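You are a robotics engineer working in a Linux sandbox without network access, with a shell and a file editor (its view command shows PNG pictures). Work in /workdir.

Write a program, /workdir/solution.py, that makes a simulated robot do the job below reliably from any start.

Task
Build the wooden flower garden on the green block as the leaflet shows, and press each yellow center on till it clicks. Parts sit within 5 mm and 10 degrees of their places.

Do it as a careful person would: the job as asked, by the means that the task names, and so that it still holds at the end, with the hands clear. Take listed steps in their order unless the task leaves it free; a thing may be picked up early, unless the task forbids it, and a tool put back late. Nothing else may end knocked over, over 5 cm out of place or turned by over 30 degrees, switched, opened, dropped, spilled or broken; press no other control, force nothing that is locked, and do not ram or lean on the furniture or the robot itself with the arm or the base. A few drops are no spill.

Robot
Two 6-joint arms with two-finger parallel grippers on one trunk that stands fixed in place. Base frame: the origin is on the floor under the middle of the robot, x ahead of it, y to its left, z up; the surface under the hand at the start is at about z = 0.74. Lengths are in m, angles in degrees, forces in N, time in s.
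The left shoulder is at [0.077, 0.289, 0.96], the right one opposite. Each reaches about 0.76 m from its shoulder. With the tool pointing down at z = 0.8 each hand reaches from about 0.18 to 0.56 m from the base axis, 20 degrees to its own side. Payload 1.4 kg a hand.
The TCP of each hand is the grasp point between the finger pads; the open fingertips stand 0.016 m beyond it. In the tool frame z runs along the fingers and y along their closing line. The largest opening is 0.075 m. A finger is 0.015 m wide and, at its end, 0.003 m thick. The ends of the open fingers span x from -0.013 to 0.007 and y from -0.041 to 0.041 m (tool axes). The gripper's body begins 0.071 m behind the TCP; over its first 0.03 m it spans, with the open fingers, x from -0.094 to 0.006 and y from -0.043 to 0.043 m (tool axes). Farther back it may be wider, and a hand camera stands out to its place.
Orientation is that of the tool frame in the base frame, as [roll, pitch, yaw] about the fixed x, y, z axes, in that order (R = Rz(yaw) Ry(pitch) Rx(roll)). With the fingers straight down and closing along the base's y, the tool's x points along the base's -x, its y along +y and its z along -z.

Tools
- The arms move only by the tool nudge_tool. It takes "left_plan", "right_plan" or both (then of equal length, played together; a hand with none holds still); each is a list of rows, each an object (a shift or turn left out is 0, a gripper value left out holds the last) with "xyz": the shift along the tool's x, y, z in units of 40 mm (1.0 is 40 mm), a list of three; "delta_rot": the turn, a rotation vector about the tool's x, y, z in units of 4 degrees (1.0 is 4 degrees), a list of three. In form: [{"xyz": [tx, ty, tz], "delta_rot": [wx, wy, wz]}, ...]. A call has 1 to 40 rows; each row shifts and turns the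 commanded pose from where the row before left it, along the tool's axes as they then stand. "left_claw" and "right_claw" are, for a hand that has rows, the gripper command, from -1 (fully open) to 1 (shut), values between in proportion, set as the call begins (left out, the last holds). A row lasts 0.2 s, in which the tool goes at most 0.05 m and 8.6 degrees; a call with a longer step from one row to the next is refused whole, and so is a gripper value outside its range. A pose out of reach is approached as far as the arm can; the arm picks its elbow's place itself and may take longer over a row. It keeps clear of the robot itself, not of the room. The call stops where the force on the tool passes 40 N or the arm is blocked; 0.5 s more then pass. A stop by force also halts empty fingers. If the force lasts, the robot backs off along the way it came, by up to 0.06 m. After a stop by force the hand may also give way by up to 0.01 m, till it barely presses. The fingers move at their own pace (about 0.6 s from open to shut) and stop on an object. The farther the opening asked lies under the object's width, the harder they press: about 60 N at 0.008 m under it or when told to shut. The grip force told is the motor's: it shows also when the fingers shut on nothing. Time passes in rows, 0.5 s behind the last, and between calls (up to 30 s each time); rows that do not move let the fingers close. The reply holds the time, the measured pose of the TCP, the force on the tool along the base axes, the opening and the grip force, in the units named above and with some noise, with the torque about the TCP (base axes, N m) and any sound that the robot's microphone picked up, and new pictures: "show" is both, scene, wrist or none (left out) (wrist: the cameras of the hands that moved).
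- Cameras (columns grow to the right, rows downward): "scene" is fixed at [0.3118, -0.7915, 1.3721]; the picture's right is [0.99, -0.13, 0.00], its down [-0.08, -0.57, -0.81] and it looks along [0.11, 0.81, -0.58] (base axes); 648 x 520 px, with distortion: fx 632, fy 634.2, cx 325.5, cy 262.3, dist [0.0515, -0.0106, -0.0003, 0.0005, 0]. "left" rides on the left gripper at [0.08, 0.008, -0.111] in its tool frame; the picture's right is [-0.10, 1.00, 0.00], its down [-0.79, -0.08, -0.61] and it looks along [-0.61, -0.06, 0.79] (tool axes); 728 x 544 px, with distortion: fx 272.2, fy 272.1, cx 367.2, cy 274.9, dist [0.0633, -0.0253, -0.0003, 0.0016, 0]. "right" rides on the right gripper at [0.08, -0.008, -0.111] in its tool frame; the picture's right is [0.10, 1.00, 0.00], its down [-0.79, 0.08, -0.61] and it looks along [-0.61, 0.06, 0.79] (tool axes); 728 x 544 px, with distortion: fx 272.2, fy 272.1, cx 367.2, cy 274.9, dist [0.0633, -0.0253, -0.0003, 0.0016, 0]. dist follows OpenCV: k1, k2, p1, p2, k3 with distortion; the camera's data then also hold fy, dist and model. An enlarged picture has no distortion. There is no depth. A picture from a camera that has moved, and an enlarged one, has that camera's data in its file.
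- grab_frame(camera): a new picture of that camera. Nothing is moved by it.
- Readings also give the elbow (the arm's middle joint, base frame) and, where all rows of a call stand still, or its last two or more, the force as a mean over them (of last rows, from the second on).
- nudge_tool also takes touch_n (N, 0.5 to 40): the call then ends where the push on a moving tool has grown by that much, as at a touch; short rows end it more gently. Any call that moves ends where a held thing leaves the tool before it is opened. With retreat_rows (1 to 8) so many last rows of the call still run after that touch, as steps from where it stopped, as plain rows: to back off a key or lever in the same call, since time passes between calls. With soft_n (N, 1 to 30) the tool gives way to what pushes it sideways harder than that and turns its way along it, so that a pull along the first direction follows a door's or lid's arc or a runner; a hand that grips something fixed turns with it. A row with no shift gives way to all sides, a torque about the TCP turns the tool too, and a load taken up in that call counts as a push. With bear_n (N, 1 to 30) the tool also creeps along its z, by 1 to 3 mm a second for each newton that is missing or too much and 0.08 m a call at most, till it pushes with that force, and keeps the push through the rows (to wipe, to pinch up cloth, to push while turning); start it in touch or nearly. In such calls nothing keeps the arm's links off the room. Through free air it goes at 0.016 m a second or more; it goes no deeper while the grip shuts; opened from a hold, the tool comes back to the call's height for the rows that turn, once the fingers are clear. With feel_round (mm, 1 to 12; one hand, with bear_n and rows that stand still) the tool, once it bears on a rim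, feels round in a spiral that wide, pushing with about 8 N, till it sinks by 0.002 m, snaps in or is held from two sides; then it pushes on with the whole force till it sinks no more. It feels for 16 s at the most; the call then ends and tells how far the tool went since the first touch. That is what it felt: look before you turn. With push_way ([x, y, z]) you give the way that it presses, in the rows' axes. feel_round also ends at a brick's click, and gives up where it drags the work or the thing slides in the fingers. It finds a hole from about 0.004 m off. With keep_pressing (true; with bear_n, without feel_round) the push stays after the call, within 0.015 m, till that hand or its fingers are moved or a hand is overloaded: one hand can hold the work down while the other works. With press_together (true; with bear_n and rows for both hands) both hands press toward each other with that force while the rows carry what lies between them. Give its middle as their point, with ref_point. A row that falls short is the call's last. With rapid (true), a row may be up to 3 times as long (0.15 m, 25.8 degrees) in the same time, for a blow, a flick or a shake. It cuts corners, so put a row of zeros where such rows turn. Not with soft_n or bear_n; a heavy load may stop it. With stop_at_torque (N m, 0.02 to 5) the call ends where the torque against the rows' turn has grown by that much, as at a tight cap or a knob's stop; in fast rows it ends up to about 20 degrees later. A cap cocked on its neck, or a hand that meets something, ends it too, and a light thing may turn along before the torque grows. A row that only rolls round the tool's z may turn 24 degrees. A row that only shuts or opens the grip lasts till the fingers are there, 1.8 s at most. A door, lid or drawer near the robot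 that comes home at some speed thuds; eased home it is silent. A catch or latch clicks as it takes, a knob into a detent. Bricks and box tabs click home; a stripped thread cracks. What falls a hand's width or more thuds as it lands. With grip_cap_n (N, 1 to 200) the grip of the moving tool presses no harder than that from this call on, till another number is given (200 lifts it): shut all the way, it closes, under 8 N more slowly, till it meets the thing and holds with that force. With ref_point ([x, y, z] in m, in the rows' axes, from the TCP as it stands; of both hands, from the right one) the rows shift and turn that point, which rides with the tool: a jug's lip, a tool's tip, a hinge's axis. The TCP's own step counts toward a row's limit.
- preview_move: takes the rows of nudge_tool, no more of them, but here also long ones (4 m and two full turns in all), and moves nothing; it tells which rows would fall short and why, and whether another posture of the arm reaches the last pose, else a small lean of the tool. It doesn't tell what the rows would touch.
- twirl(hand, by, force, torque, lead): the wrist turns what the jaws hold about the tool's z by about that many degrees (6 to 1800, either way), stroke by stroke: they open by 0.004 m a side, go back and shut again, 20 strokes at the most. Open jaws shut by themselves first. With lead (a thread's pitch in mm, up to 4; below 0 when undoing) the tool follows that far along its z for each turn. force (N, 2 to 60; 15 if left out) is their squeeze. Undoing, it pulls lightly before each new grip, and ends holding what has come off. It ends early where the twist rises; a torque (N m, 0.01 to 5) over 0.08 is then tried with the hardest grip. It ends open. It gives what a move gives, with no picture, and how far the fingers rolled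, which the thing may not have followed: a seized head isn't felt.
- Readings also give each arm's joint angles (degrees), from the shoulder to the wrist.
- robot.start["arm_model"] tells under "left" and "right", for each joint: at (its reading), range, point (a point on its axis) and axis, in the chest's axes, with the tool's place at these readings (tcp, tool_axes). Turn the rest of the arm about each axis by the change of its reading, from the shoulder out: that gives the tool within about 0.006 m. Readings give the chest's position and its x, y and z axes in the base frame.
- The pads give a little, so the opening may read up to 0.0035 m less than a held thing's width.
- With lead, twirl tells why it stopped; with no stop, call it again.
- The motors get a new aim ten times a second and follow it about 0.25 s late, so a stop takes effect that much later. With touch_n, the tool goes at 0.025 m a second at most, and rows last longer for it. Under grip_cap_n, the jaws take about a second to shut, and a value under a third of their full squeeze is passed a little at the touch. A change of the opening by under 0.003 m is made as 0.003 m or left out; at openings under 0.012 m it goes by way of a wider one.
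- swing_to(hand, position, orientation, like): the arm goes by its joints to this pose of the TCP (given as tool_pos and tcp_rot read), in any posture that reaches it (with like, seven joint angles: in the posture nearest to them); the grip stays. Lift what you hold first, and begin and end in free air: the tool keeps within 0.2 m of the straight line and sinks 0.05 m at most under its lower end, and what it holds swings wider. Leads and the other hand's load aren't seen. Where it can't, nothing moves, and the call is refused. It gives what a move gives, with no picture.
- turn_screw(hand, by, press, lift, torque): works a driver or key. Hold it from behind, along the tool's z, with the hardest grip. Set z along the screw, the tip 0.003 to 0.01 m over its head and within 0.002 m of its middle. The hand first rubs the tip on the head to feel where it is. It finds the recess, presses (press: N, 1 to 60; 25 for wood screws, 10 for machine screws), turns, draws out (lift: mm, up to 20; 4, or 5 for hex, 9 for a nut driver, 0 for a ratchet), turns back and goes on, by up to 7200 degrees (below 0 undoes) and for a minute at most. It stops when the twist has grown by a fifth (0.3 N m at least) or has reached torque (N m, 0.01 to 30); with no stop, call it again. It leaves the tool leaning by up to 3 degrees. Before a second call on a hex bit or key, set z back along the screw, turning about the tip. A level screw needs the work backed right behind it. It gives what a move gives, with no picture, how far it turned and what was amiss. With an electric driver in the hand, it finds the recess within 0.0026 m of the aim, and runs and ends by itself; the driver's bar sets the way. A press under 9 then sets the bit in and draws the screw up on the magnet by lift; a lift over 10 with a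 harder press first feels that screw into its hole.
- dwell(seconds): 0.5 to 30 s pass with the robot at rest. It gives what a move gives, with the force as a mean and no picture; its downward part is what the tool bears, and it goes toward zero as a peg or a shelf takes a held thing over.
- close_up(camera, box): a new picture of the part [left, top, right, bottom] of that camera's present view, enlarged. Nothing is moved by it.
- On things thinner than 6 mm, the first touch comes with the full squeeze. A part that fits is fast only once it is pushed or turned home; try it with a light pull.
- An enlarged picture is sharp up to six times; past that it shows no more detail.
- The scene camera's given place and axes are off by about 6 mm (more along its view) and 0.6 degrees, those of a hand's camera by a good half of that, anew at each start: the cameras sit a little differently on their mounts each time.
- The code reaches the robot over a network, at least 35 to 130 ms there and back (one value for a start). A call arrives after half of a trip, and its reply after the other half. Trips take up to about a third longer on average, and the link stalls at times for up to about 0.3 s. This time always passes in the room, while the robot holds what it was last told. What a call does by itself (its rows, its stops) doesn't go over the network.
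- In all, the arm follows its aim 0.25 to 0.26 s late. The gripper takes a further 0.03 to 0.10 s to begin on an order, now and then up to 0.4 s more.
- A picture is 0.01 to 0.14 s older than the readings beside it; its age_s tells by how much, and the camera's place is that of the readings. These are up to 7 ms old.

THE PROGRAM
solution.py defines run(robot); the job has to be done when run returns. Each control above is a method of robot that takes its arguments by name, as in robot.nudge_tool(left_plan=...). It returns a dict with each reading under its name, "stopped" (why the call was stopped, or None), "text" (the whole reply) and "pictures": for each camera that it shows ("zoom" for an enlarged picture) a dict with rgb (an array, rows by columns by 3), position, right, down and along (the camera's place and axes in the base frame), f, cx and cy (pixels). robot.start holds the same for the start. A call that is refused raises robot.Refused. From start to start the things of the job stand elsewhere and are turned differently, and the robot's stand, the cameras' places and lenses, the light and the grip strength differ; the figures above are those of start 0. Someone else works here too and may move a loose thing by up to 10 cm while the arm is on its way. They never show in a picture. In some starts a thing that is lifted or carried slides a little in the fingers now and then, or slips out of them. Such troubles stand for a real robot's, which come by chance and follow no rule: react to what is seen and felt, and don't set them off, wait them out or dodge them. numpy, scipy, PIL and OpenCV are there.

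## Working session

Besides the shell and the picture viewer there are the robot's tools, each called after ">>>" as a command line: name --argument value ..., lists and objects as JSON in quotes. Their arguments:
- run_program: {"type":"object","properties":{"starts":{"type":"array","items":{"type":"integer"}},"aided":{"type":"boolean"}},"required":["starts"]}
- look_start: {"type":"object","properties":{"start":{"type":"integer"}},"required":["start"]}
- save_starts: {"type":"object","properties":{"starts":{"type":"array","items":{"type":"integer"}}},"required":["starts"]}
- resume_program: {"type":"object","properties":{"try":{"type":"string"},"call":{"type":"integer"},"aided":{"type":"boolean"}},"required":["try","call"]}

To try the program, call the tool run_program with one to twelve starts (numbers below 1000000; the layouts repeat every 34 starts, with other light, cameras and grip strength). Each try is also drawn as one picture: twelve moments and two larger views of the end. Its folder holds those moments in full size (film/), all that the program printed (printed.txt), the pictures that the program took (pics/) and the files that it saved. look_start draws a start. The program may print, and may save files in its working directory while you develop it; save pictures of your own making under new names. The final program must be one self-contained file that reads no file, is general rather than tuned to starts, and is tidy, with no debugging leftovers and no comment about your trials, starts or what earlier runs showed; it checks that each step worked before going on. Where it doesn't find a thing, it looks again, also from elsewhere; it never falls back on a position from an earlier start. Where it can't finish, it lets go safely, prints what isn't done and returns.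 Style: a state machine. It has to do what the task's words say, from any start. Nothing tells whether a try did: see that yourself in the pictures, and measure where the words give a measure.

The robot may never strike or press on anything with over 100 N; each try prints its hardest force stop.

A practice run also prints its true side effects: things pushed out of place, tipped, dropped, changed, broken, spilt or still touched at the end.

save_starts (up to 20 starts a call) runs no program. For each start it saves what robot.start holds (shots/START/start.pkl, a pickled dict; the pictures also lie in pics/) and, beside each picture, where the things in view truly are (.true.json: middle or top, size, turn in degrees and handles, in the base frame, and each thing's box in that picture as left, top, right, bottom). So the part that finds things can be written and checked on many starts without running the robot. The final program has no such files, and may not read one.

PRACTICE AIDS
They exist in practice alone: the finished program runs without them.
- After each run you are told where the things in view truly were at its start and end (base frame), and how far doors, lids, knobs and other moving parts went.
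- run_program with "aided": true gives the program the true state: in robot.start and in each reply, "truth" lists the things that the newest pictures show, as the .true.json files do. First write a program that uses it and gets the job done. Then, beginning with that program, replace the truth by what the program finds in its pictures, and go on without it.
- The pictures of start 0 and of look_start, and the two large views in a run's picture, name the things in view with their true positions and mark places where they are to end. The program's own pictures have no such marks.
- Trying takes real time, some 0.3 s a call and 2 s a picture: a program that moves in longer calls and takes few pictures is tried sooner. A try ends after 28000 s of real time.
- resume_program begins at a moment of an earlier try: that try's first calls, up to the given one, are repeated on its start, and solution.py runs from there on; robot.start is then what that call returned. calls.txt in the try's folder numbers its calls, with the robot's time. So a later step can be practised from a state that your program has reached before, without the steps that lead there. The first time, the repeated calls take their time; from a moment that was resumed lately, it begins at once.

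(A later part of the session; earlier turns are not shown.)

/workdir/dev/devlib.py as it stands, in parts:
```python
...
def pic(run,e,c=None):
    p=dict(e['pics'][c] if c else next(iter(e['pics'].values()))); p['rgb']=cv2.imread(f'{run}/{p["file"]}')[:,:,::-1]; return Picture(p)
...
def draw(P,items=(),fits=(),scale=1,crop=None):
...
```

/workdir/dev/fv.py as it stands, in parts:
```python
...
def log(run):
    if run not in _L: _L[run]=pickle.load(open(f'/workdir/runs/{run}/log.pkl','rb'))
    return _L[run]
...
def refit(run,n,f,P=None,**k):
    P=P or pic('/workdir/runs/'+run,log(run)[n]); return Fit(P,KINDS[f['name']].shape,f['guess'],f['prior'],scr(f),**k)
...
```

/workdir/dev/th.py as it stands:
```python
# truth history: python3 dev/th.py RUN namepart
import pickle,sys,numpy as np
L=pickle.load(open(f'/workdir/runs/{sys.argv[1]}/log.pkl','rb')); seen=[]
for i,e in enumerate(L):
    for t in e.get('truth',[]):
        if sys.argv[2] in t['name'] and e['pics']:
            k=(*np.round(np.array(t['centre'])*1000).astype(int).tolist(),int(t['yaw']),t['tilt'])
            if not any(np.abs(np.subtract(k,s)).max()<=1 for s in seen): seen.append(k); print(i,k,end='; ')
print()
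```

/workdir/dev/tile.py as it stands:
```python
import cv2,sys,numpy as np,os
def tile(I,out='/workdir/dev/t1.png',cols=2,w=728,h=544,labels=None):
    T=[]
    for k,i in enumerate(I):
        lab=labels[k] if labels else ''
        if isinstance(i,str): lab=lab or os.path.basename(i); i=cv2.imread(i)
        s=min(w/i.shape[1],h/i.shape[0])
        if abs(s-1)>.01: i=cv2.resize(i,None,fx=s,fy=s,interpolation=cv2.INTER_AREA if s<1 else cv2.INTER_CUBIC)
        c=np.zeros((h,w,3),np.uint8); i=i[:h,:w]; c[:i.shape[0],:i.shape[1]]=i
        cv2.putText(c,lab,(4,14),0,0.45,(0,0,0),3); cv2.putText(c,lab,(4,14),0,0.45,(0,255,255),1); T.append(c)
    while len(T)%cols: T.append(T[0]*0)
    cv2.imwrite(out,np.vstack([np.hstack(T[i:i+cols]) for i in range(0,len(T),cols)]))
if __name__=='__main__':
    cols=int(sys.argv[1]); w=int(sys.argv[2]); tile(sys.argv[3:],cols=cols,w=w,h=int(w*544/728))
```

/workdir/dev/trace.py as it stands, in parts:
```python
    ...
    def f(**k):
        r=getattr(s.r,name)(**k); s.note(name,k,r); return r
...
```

```bash
cd /workdir; export OMP_NUM_THREADS=1; python3 dev/th.py 019_start10 fence | cut -c1-300; awk '/^APPROACH @10/,/^LINE_UP/' runs/019_start10/trace.txt | grep -v lawn | cut -c1-110; awk '/^GRIP/,/^SIGHT/' runs/019_start1/trace.txt | head -12| cut -c1-110; awk '/^GRIP/,/^SIGHT/' runs/019_start7/trace.txt | head -10| cut -c1-110; rm -f dev/t1.png; python3 dev/tile.py 3 480 runs/019_start1/i0{18,21,24}_right.png runs/019_start7/i0{11,14,18}_right.png 2>&1 | tail -1; ls runs/019_start1/i02* runs/019_start7/i01*
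```

```text
0 (456, -274, 776, -154, 0); 18 (345, 18, 811, -103, 1); 24 (363, 15, 794, -104, 2); 53 (346, 19, 800, -103, 1); 59 (361, 14, 797, -104, 1); 88 (348, 20, 800, -103, 1); 94 (364, 16, 796, -104, 1); 123 (346, 21, 801, -103, 1); 158 (345, 21, 799, -103, 1); 199 (364, 18, 796, -104, 2); 263 (345, 21, 79
APPROACH @10 t56 fence right lean 15 x15 cost 2.1
    #12 fit fence f272 sup 0.76 n202 d[0.0 0.0 0.2 0.0 0.0 0.1] s[0.56 0.19 0.64 0.23 0.39 0.08]
    #13 fit fence f534 sup 0.87 n391 d[0.4 -0.1 0.1 -0.1 -0.0 -0.1] s[0.52 0.08 0.58 0.10 0.40 0.03]
GRIP @13 t67
    @14 t70 off [456.1 -261.4 842.6] F [-0.3 -0.1 0.3] op 24.1 sq 0  
    @15 t73 off [455.8 -260.1 805.6] F [0.7 -0.8 0.6] op 24.1 sq 0  
    #15 fit fence f272 sup 0.60 n151 d[0.2 -0.6 0.0 -0.1 -0.1 0.0] s[0.70 0.14 0.62 0.16 0.41 0.11]
    @16 t75 off [455.8 -260.3 804.5] F [-0.3 -0.8 1.6] op 5.1 sq 60  
    @17 t77 off [257.4 156.0 37.7] F [-0.6 -0.7 -1.3] op 5.0 sq 60  
CARRY @17 t77
SIGHT @18 t81
    #19 fit fence f614 sup 0.72 n289 d[0.7 -0.3 0.1 0.7 -0.3 0.2] s[0.16 0.06 0.68 0.09 0.29 0.05]
    #19 fit fence f614 sup 0.82 n347 d[-5.7 -0.4 5.2 0.8 3.1 0.2] s[0.83 0.05 0.71 0.07 0.77 0.04]
    #19 fit fence f614 sup 0.83 n352 d[-0.3 -0.1 2.4 0.1 -0.6 -0.0] s[0.23 0.05 0.91 0.06 0.32 0.04]
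    #18 fit fence f272 sup 0.73 n148 d[0.0 -0.0 -0.1 0.0 0.0 0.0] s[0.26 0.09 0.78 0.10 0.32 0.08]
LINE_UP @19 t81
GRIP @19 t94
    @20 t97 off [232.4 -415.2 840.6] F [0.4 -0.8 1.1] op 23.9 sq 0  
    @21 t99 off [233.2 -414.7 803.1] F [0.5 -0.6 0.6] op 23.9 sq 0  
    #21 FAIL fence f272 sup 0.39 n94 d[-0.1 0.2 0.0 0.0 0.0 -0.0] s[0.66 0.30 0.59 0.29 0.47 0.17]
    #21 fit fence f272 sup 0.39 n93 d[-0.1 0.2 0.0 0.0 0.0 -0.0] s[0.66 0.30 0.59 0.29 0.47 0.17]
    @22 t101 off [232.6 -414.1 802.6] F [-1.2 -0.1 2.5] op 5.3 sq 50  
    @23 t103 off [206.3 44.3 43.0] F [-0.7 -0.8 -0.6] op 5.3 sq 50  heard: thud, thud
CARRY @23 t103
SIGHT @24 t107
GRIP @39 t129
    @41 t143 off [354.4 -448.9 821.3] F [1.5 -1.6 -0.1] op 50.3 sq 0  
    @42 t145 off [356.4 -447.2 832.6] F [0.4 -1.0 -1.5] op 50.3 sq 0  
GRIP @13 t71
    @14 t77 off [428.2 -350.2 840.1] F [0.2 0.1 1.2] op 23.5 sq 0  
    @15 t79 off [427.6 -349.3 804.8] F [0.3 -0.7 0.5] op 23.5 sq 0  
    #15 fit fence f272 sup 0.74 n221 d[0.4 0.8 0.0 -0.1 -0.1 -0.3] s[0.70 0.13 0.56 0.15 0.34 0.07]
    @16 t81 off [427.6 -348.9 804.2] F [-1.3 1.1 1.5] op 5.1 sq 56  
    @17 t83 off [231.4 102.1 40.9] F [-0.1 -0.6 -1.8] op 5.1 sq 56  
CARRY @17 t83
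SIGHT @18 t88
GRIP @54 t145
CHOOSE @54 t145
AttributeError: 'NoneType' object has no attribute 'shape'
runs/019_start1/i021_right.png
runs/019_start1/i024_right.png
runs/019_start1/i025_zoom.png
runs/019_start7/i010_left.png
runs/019_start7/i012_right.png
runs/019_start7/i013_zoom.png
runs/019_start7/i015_right.png
runs/019_start7/i018_right.png
runs/019_start7/i019_zoom.png
```

```bash
cd /workdir; export OMP_NUM_THREADS=1; rm -f dev/t1.png; python3 - <<'X'
import sys; sys.path.insert(0,'dev')
from fv import *
ims=[]
for run,n,k in(('019_start10',19,0),('019_start10',13,0)):
    e=log(run)[n]; P=pic('/workdir/runs/'+run,e); f=[f for f in e['extra']['fits'] if f['name']=='fence'][k]
    F=refit(run,n,f,P); px=F.outline.pixels; c=(px.max(0)+px.min(0))/2
    print(F.support,c)
    x0=int(np.clip(c[0]-90,0,728-180))
    ims+=[draw(P,fits=[F],scale=2,crop=(x0,0,x0+180,544)),draw(P,scale=2,crop=(x0,0,x0+180,544))]
cv2.imwrite('dev/t1.png',np.hstack(ims))
X
```

```text
0.7175 [ 399.38  275.05]
0.8669623059866962 [ 364.21  232.95]
```

View /workdir/dev/t1.png

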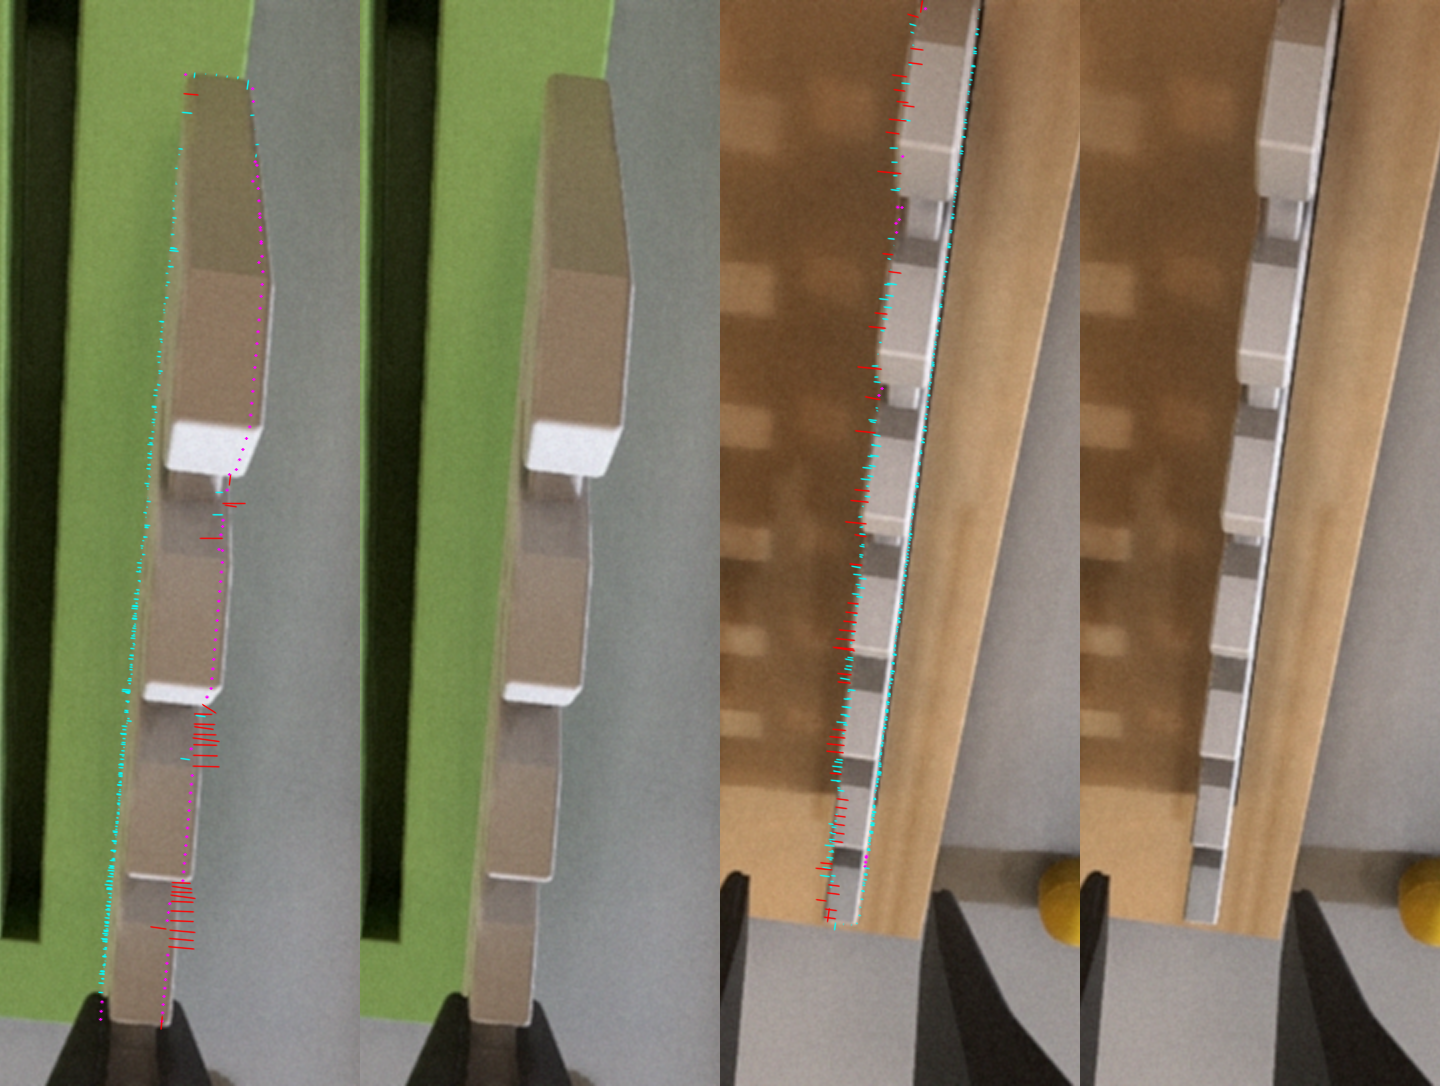

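```bash
cd /workdir; wc -l src/*.py dev/*.py; ls runs | tail -30
```

```text
   164 src/a_geometry.py
   141 src/b_shapes.py
   233 src/c_vision.py
    59 src/d_belief.py
   141 src/e_arm.py
   110 src/f_things.py
   193 src/g_sight.py
   311 src/h_plan.py
   127 src/i_crew.py
   420 src/j_machine.py
    38 dev/cal7.py
    11 dev/col.py
    21 dev/det0.py
    29 dev/det1.py
    26 dev/devlib.py
    23 dev/e1.py
    28 dev/e2.py
    49 dev/e3.py
    32 dev/e4.py
    18 dev/e5.py
    14 dev/e6.py
     7 dev/e7.py
    19 dev/e8.py
     5 dev/ed.py
    32 dev/exp_base.py
    28 dev/fit7.py
    25 dev/fv.py
    15 dev/ho.py
    17 dev/hs1.py
    32 dev/kin.py
    32 dev/lay.py
    73 dev/mock.py
    22 dev/mont.py
    12 dev/ms.py
     1 dev/opt.py
    19 dev/pb.py
    23 dev/pb2.py
    15 dev/pb3.py
    38 dev/pl1.py
     8 dev/pl2.py
    16 dev/pl3.py
    19 dev/rg.py
    20 dev/sf.py
    33 dev/shapefit.py
    27 dev/sm.py
    23 dev/t.py
     9 dev/th.py
    14 dev/tile.py
    62 dev/trace.py
    26 dev/van.py
    38 dev/vis0.py
    15 dev/wz.py
     8 dev/x.py
    23 dev/xlib.py
  2944 total
011_start0
011_start2
012_start0
012_start2
013_start0
013_start2
014_start0
014_start2
015_start0
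015_start2
015_start5
015_start9
016_start5
017_start0
017_start2
018_start0
018_start2
018_start5
018_start9
019_start1
019_start10
019_start11
019_start3
019_start4
019_start6
019_start7
019_start8
mock0
mock18
mock2
```

```bash
cd /workdir; cat src/a_geometry.py src/b_shapes.py
```

```text
"""Builds the wooden flower garden on the green block, as its leaflet shows.

A state machine takes the parts in the leaflet's order.  Every part is found,
gripped, lined up and checked by fitting its known outline to the pictures of
the hand cameras.  The green block doubles as the target that calibrates the
arms.  Lengths are in m and angles in radians; 4 x 4 matrices are poses.
"""
import collections
import functools
import itertools
import operator

import cv2
import numpy as np
from scipy.ndimage import gaussian_filter1d
from scipy.spatial import ConvexHull, cKDTree
from scipy.spatial.transform import Rotation

MM = 0.001
DEG = np.pi / 180
TABLE = 0.74
UP = np.array([0.0, 0.0, 1.0])
COST = operator.itemgetter(0)
inv = np.linalg.inv
norm = np.linalg.norm


# --------------------------------------------------------------------------
# Poses and the arms' kinematics
# --------------------------------------------------------------------------

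def rot_x(a):
    c, s = np.cos(a), np.sin(a)
    return np.array([[1, 0, 0], [0, c, -s], [0, s, c]])


def rot_y(a):
    c, s = np.cos(a), np.sin(a)
    return np.array([[c, 0, s], [0, 1, 0], [-s, 0, c]])


def rot_z(a):
    c, s = np.cos(a), np.sin(a)
    return np.array([[c, -s, 0], [s, c, 0], [0, 0, 1]])


def pose(place=(0, 0, 0), turn=None):
    T = np.eye(4)
    T[:3, 3] = place
    if turn is not None:
        T[:3, :3] = turn
    return T


def twist_pose(x):
    """The pose of a shift x[:3] and a rotation vector x[3:]."""
    return pose(x[:3], cv2.Rodrigues(np.array(x[3:6], float))[0])


def pose_twist(T):
    return np.r_[T[:3, 3], Rotation.from_matrix(T[:3, :3]).as_rotvec()]


def apply(T, points):
    return np.asarray(points, float) @ T[:3, :3].T + T[:3, 3]


def shifted(T, shift):
    return pose(T[:3, 3] + shift, T[:3, :3])


def yaw_of(T):
    return np.arctan2(T[1, 0], T[0, 0])


def tilt_of(T):
    return np.arccos(np.clip(T[2, 2], -1, 1))


def wrap(a, period=2 * np.pi):
    return (a + period / 2) % period - period / 2


def unit(v):
    return v / (norm(v, axis=-1, keepdims=True) + 1e-12)


def spread(shift, turn):
    """Covariance of a pose from its sigmas in mm and degrees, along its own axes."""
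    return np.diag(np.r_[np.ones(3) * shift * MM, np.ones(3) * turn * DEG] ** 2)


def at_mm(x=0, y=0, z=0, yaw=0):
    return pose(np.array([x, y, z]) * MM, rot_z(yaw))


def carry(T):
    """The matrix that takes a frame's twist over to a second frame, at T within it."""
    R, p = T[:3, :3], T[:3, 3]
    A = np.zeros((6, 6))
    A[:3, :3] = A[3:, 3:] = R.T
    A[:3, 3:] = R.T @ np.cross(np.eye(3), p).T
    return A


def between(A, B, share):
    """The pose that share of the straight way from A to B."""
    return A @ twist_pose(pose_twist(inv(A) @ B) * share)


def tool_turn(heading, lean):
    """Fingers down with the camera facing the heading, then leaned that way."""
    return rot_z(heading) @ rot_y(-lean) @ np.diag([-1.0, 1.0, -1.0])


HEEL, UPPER_ARM, FOREARM, ELBOW_BEND = 0.02, 0.264, 0.25224, 13.76 * DEG
WRIST, HAND, HAND_OFFSET = 0.0739, 0.1664, 0.044
JOINT_LOW = np.array([-75, -30, 26, -88, 15, -118]) * DEG
JOINT_HIGH = np.array([85, 112, 156, 88, 165, 118]) * DEG


def leeway(q):
    """How far the joint that is nearest to an end of its useful range is from it."""
    return -1.0 if q is None else min((q - JOINT_LOW).min(), (JOINT_HIGH - q).min())


def shoulder(side):
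    """Side is 1 for the right arm and -1 for the left."""
    return np.array([0.06, -0.3 * side, 0.96])


def arm_chain(q, side):
    """Places of shoulder, elbow, wrist and hand root, and the tool's pose."""
    swing = rot_z(side * q[0])
    angles = np.cumsum(q[1:4]) - [0, ELBOW_BEND, 0]
    lengths = np.array([UPPER_ARM, FOREARM, WRIST])
    out = np.cumsum(np.r_[HEEL, lengths * np.sin(angles)])
    high = np.cumsum(np.r_[0, lengths * np.cos(angles)])
    joints = shoulder(side) + np.outer(out, swing[:, 0]) + np.outer(high, UP)
    R = swing @ rot_y(angles[2]) @ rot_x(side * (q[4] - np.pi / 2)) @ rot_z(side * q[5])
    return joints, pose(joints[3] + R @ [HAND_OFFSET, 0, HAND], R)


def forward(q, side):
    return arm_chain(q, side)[1]


def inverse(T, side):
    """Joint angles for a tool pose with the elbow up, or None out of reach."""
    R = T[:3, :3]
    root = T[:3, 3] - R @ [HAND_OFFSET, 0, HAND] - shoulder(side)
    swing = np.arctan2(root[1], root[0])
    M = rot_z(-swing) @ R
    pitch = np.arctan2(M[0, 2], M[2, 2]) % (2 * np.pi)
    out = np.hypot(root[0], root[1]) - HEEL - WRIST * np.sin(pitch)
    high = root[2] - WRIST * np.cos(pitch)
    k = (out ** 2 + high ** 2 - UPPER_ARM ** 2 - FOREARM ** 2) / (2 * UPPER_ARM * FOREARM)
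    if abs(k) > 1:
        return None
    bend = np.arccos(k)
    lift = np.arctan2(out, high) - np.arctan2(FOREARM * np.sin(bend), UPPER_ARM + FOREARM * np.cos(bend))
    return np.array([side * swing, lift, bend + ELBOW_BEND, pitch - lift - bend - ELBOW_BEND,
                     np.pi / 2 - side * np.arcsin(M[1, 2]), side * np.arctan2(M[1, 0], M[1, 1])])


# --------------------------------------------------------------------------
# Shapes of the parts and of the hand, as unions of convex lumps (given in mm)
# --------------------------------------------------------------------------

class Shape:
    """Lumps with a colour each.  A shape with rims has a flat upper face with holes in it."""

    def __init__(self, colours, lumps, rims=()):
        pieces = [np.asarray(piece, float) * MM for piece in (*lumps, *rims)]
        self.points = np.vstack(pieces)
        numbers = np.split(np.arange(len(self.points)), np.cumsum([len(piece) for piece in pieces])[:-1])
        self.lumps, self.rims = numbers[:len(lumps)], numbers[len(lumps):]
        self.tops = [lump[self.points[lump, 2] == self.points[lump, 2].max()] for lump in self.lumps if rims]
        self.colours = [colours] * len(lumps) if isinstance(colours, str) else colours
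        self.hulls = [ConvexHull(piece) for piece in pieces[:len(lumps)]]
        faces = [np.unique(hull.equations.round(6), axis=0) for hull in self.hulls]
        self.faces, self.firsts = np.vstack(faces), np.cumsum([0] + [len(f) for f in faces[:-1]])
        self.corners = self.points[::1 + len(self.points) // 150]
        self.middle = (self.points.min(0) + self.points.max(0)) / 2
        self.radius = norm(self.points - self.middle, axis=1).max()

    def cloud(self):
        """Points spread over the surface."""
        triangles = np.vstack([hull.points[hull.simplices] for hull in self.hulls])
        shares = np.array([(i, j, 40 - i - j) for i in range(41) for j in range(41 - i)]) / 40
        points = np.vstack([self.points, (shares @ triangles).reshape(-1, 3)])
        cell = 9 * MM if self.radius > 0.1 else 5 * MM
        return points[np.unique(np.floor(points / cell), axis=0, return_index=True)[1]]

    @functools.lru_cache(maxsize=None)
    def core(self, colour):
        """Points a little way inside the lumps of a colour, towards their tops."""
        lumps = [self.points[lump] for lump, own in zip(self.lumps, self.colours) if own == colour]
        dice = np.random.default_rng(0)
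        return np.vstack([dice.dirichlet(np.full(len(lump), 2.5 / len(lump)), 120 // len(lumps)) @ lump * 0.85
                          + lump.mean(0) * 0.15 for lump in lumps])

    def gap(self, points):
        """About how far the nearest of the points is from the shape; negative inside."""
        points = points[norm(points - self.middle, axis=1) < self.radius + 0.04]
        if not len(points):
            return 0.04
        return np.maximum.reduceat(self.faces[:, :3] @ points.T + self.faces[:, 3:], self.firsts).min()

    def hides(self, eye, points, margin, colour=None):
        """Which points an eye cannot see for this shape, grown by a margin.

        Points of the shape's own colour cannot be made out in front of it either.
        """
        rays = (points - eye) * (4 if colour == self.colours[-1] else 1)
        hidden = norm(np.cross(unit(rays), self.middle - eye), axis=1) < self.radius + margin
        if hidden.any():
            rate = self.faces[:, :3] @ rays[hidden].T + 1e-12
            reach = (margin - self.faces[:, 3] - self.faces[:, :3] @ eye)[:, None] / rate
            enter = np.maximum.reduceat(np.where(rate < 0, reach, 0), self.firsts)
            leave = np.minimum.reduceat(np.where(rate > 0, reach, 1), self.firsts)
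            hidden[hidden] = ((enter > 0) & (enter < np.minimum(leave, 1))).any(0)
        return hidden


def turned(profile, at=(0, 0), sides=32):
    """A solid of revolution from (radius, height) pairs."""
    a = np.arange(sides) * 2 * np.pi / sides
    return np.vstack([np.c_[at[0] + r * np.cos(a), at[1] + r * np.sin(a), np.full(sides, z)] for r, z in profile])


def dome(radius, base, rise):
    return [(radius * np.cos(a), base + rise * np.sin(a)) for a in np.linspace(0, 85 * DEG, 7)]


def prism(corners, low, high):
    return np.array([(x, y, z) for z in (low, high) for x, y in corners], float)


def box(xs, ys, zs):
    return np.array(list(itertools.product(xs, ys, zs)), float)


def stem_shape(height):
    return Shape('green', [turned([(2.5, height - 18), (2.5, height - 1.1), (1.4, height)], sides=20),
                           turned([(3.2, 0), (4, 0.8), (4, height - 18.8), (3.2, height - 18)], sides=20),
                           turned([(7, height - 64), (7, height - 60)], sides=24)])


def blossom_shape(colour):
    petals = [turned([(9.5, 0), (9.5, 9)], (18 * np.cos(a), 18 * np.sin(a)), 24) for a in np.arange(6) * 60 * DEG]
    return Shape(colour, petals + [turned([(18.5, 0), (18.5, 9)], sides=12)], [turned([(2.85, 9)], sides=16)])


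def leaf_shape():
    edge = [(29.9, 0), (27.4, 4.1), (22.9, 7.9), (17, 9.9), (10.9, 8.9), (6, 7.35)]
    lobes = [prism([(side * x, flank * y) for x, y in edge for flank in (1, -1)], 0.1, 8.9) for side in (1, -1)]
    waist = prism([(i * x, j * y) for x, y in ((6, 7.35), (0, 7.9)) for i in (1, -1) for j in (1, -1)], 0.1, 8.9)
    return Shape('green', lobes + [waist], [turned([(4.56, 8.9)], sides=16)])


def fence_shape():
    picket = ((-6, 24), (6, 24), (6, 52), (0, 60), (-6, 52))
    pickets = [[(18 * k + x, y, z) for y in (-3, 3) for x, z in picket] for k in range(-3, 4)]
    return Shape('white', pickets + [box((-60, 60), (-3, 3), zs) for zs in ((0, 24), (39, 46))])


# Cuts across a finger: z, x from and to, and its inner and outer face.
FINGER_CUTS = ((16, -4.7, 5.8, 0.2, 2.9), (14.7, -5.9, 6.8, 0.3, 3.1), (-12.5, -32.9, 7.5, 1.5, 6.2),
               (-28, -45.3, 7.4, 2.2, 12.8), (-53.8, -90.4, 7.4, 3.4, 24.9), (-62, -90.4, 7.4, 3.8, 24.9))


@functools.lru_cache(maxsize=None)
def finger_shape(opening, whole):
    """The fingers at an opening in mm, alone or with the whole hand and its camera."""
    def lump(cuts, side):
        return [(x, side * (opening / 2 + y), z) for z, *sizes in cuts for x in sizes[:2] for y in sizes[2:]]

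    pieces = (FINGER_CUTS[:3], FINGER_CUTS[2:4], FINGER_CUTS[3:])
    lumps = [lump(cuts, side) for side in (1, -1) for cuts in pieces]
    if opening < 12:  # all is black in the slit between them
        lumps.append([(x, y * opening / 2, z) for z, *sizes in FINGER_CUTS[1:4] for x in sizes[:2] for y in (-1, 1)])
    if whole:
        wide = max(opening / 2 + 25, 43)
        lumps += [box((-94, 8), (-wide, wide), (-72, -56)), box((-94, 6), (-43, 43), (-101, -72)),
                  box((-100, -12), (-32, 32), (-260, -101)), box((-12, 90), (-16, 16), (-140, -110)),
                  box((64, 108), (-25, 25), (-140, -96))]
    return Shape('dark', lumps)


STEM_HOLES = {'short': (-75, 28), 'long': (0, 28), 'middling': (75, 28)}
STEM_HEIGHTS = {'short': 103, 'long': 168, 'middling': 133}
TOADSTOOL_HOLE, FENCE_SLOT = (76, -31), (-35, -35)
HOLDER_PLACES = {'fence': (0, -22), 'long stem': (-75, 22), 'short stem': (-25, 22), 'middling stem': (25, 22)}

LAWN = Shape('lawn', [box((-115, 115), (-55, 55), (-26, 0))],
             [turned([(4.25, 0)], hole, 16) for hole in STEM_HOLES.values()]
             + [turned([(5.2, 0)], TOADSTOOL_HOLE, 16), box((-60.6, 60.6), (-3.36, 3.36), (0,)) + [*FENCE_SLOT, 0]])
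HOLDER = Shape('wood', [box((-100, 100), (-40, 40), (-24, 0))], [turned([(5.4, 0)], (75, 22), 16)])
CENTER = Shape('yellow', [turned([(9.2, 0), (9.5, 0.3)] + dome(9.5, 8.5, 8.7), sides=24)])
TOADSTOOL = Shape(['white', 'red'], [turned([(4.2, 0), (5, 0.8), (5, 34)], sides=20),
                                     turned([(15, 33.8)] + dome(16.15, 36.1, 17.5))])
TRUNK = Shape('dark', [box((-200, 152), (-450, 450), (600, 878))]
              + [box((0, 135), (y - 70, y + 70), (870, 995)) for y in (-300, 300)])
```

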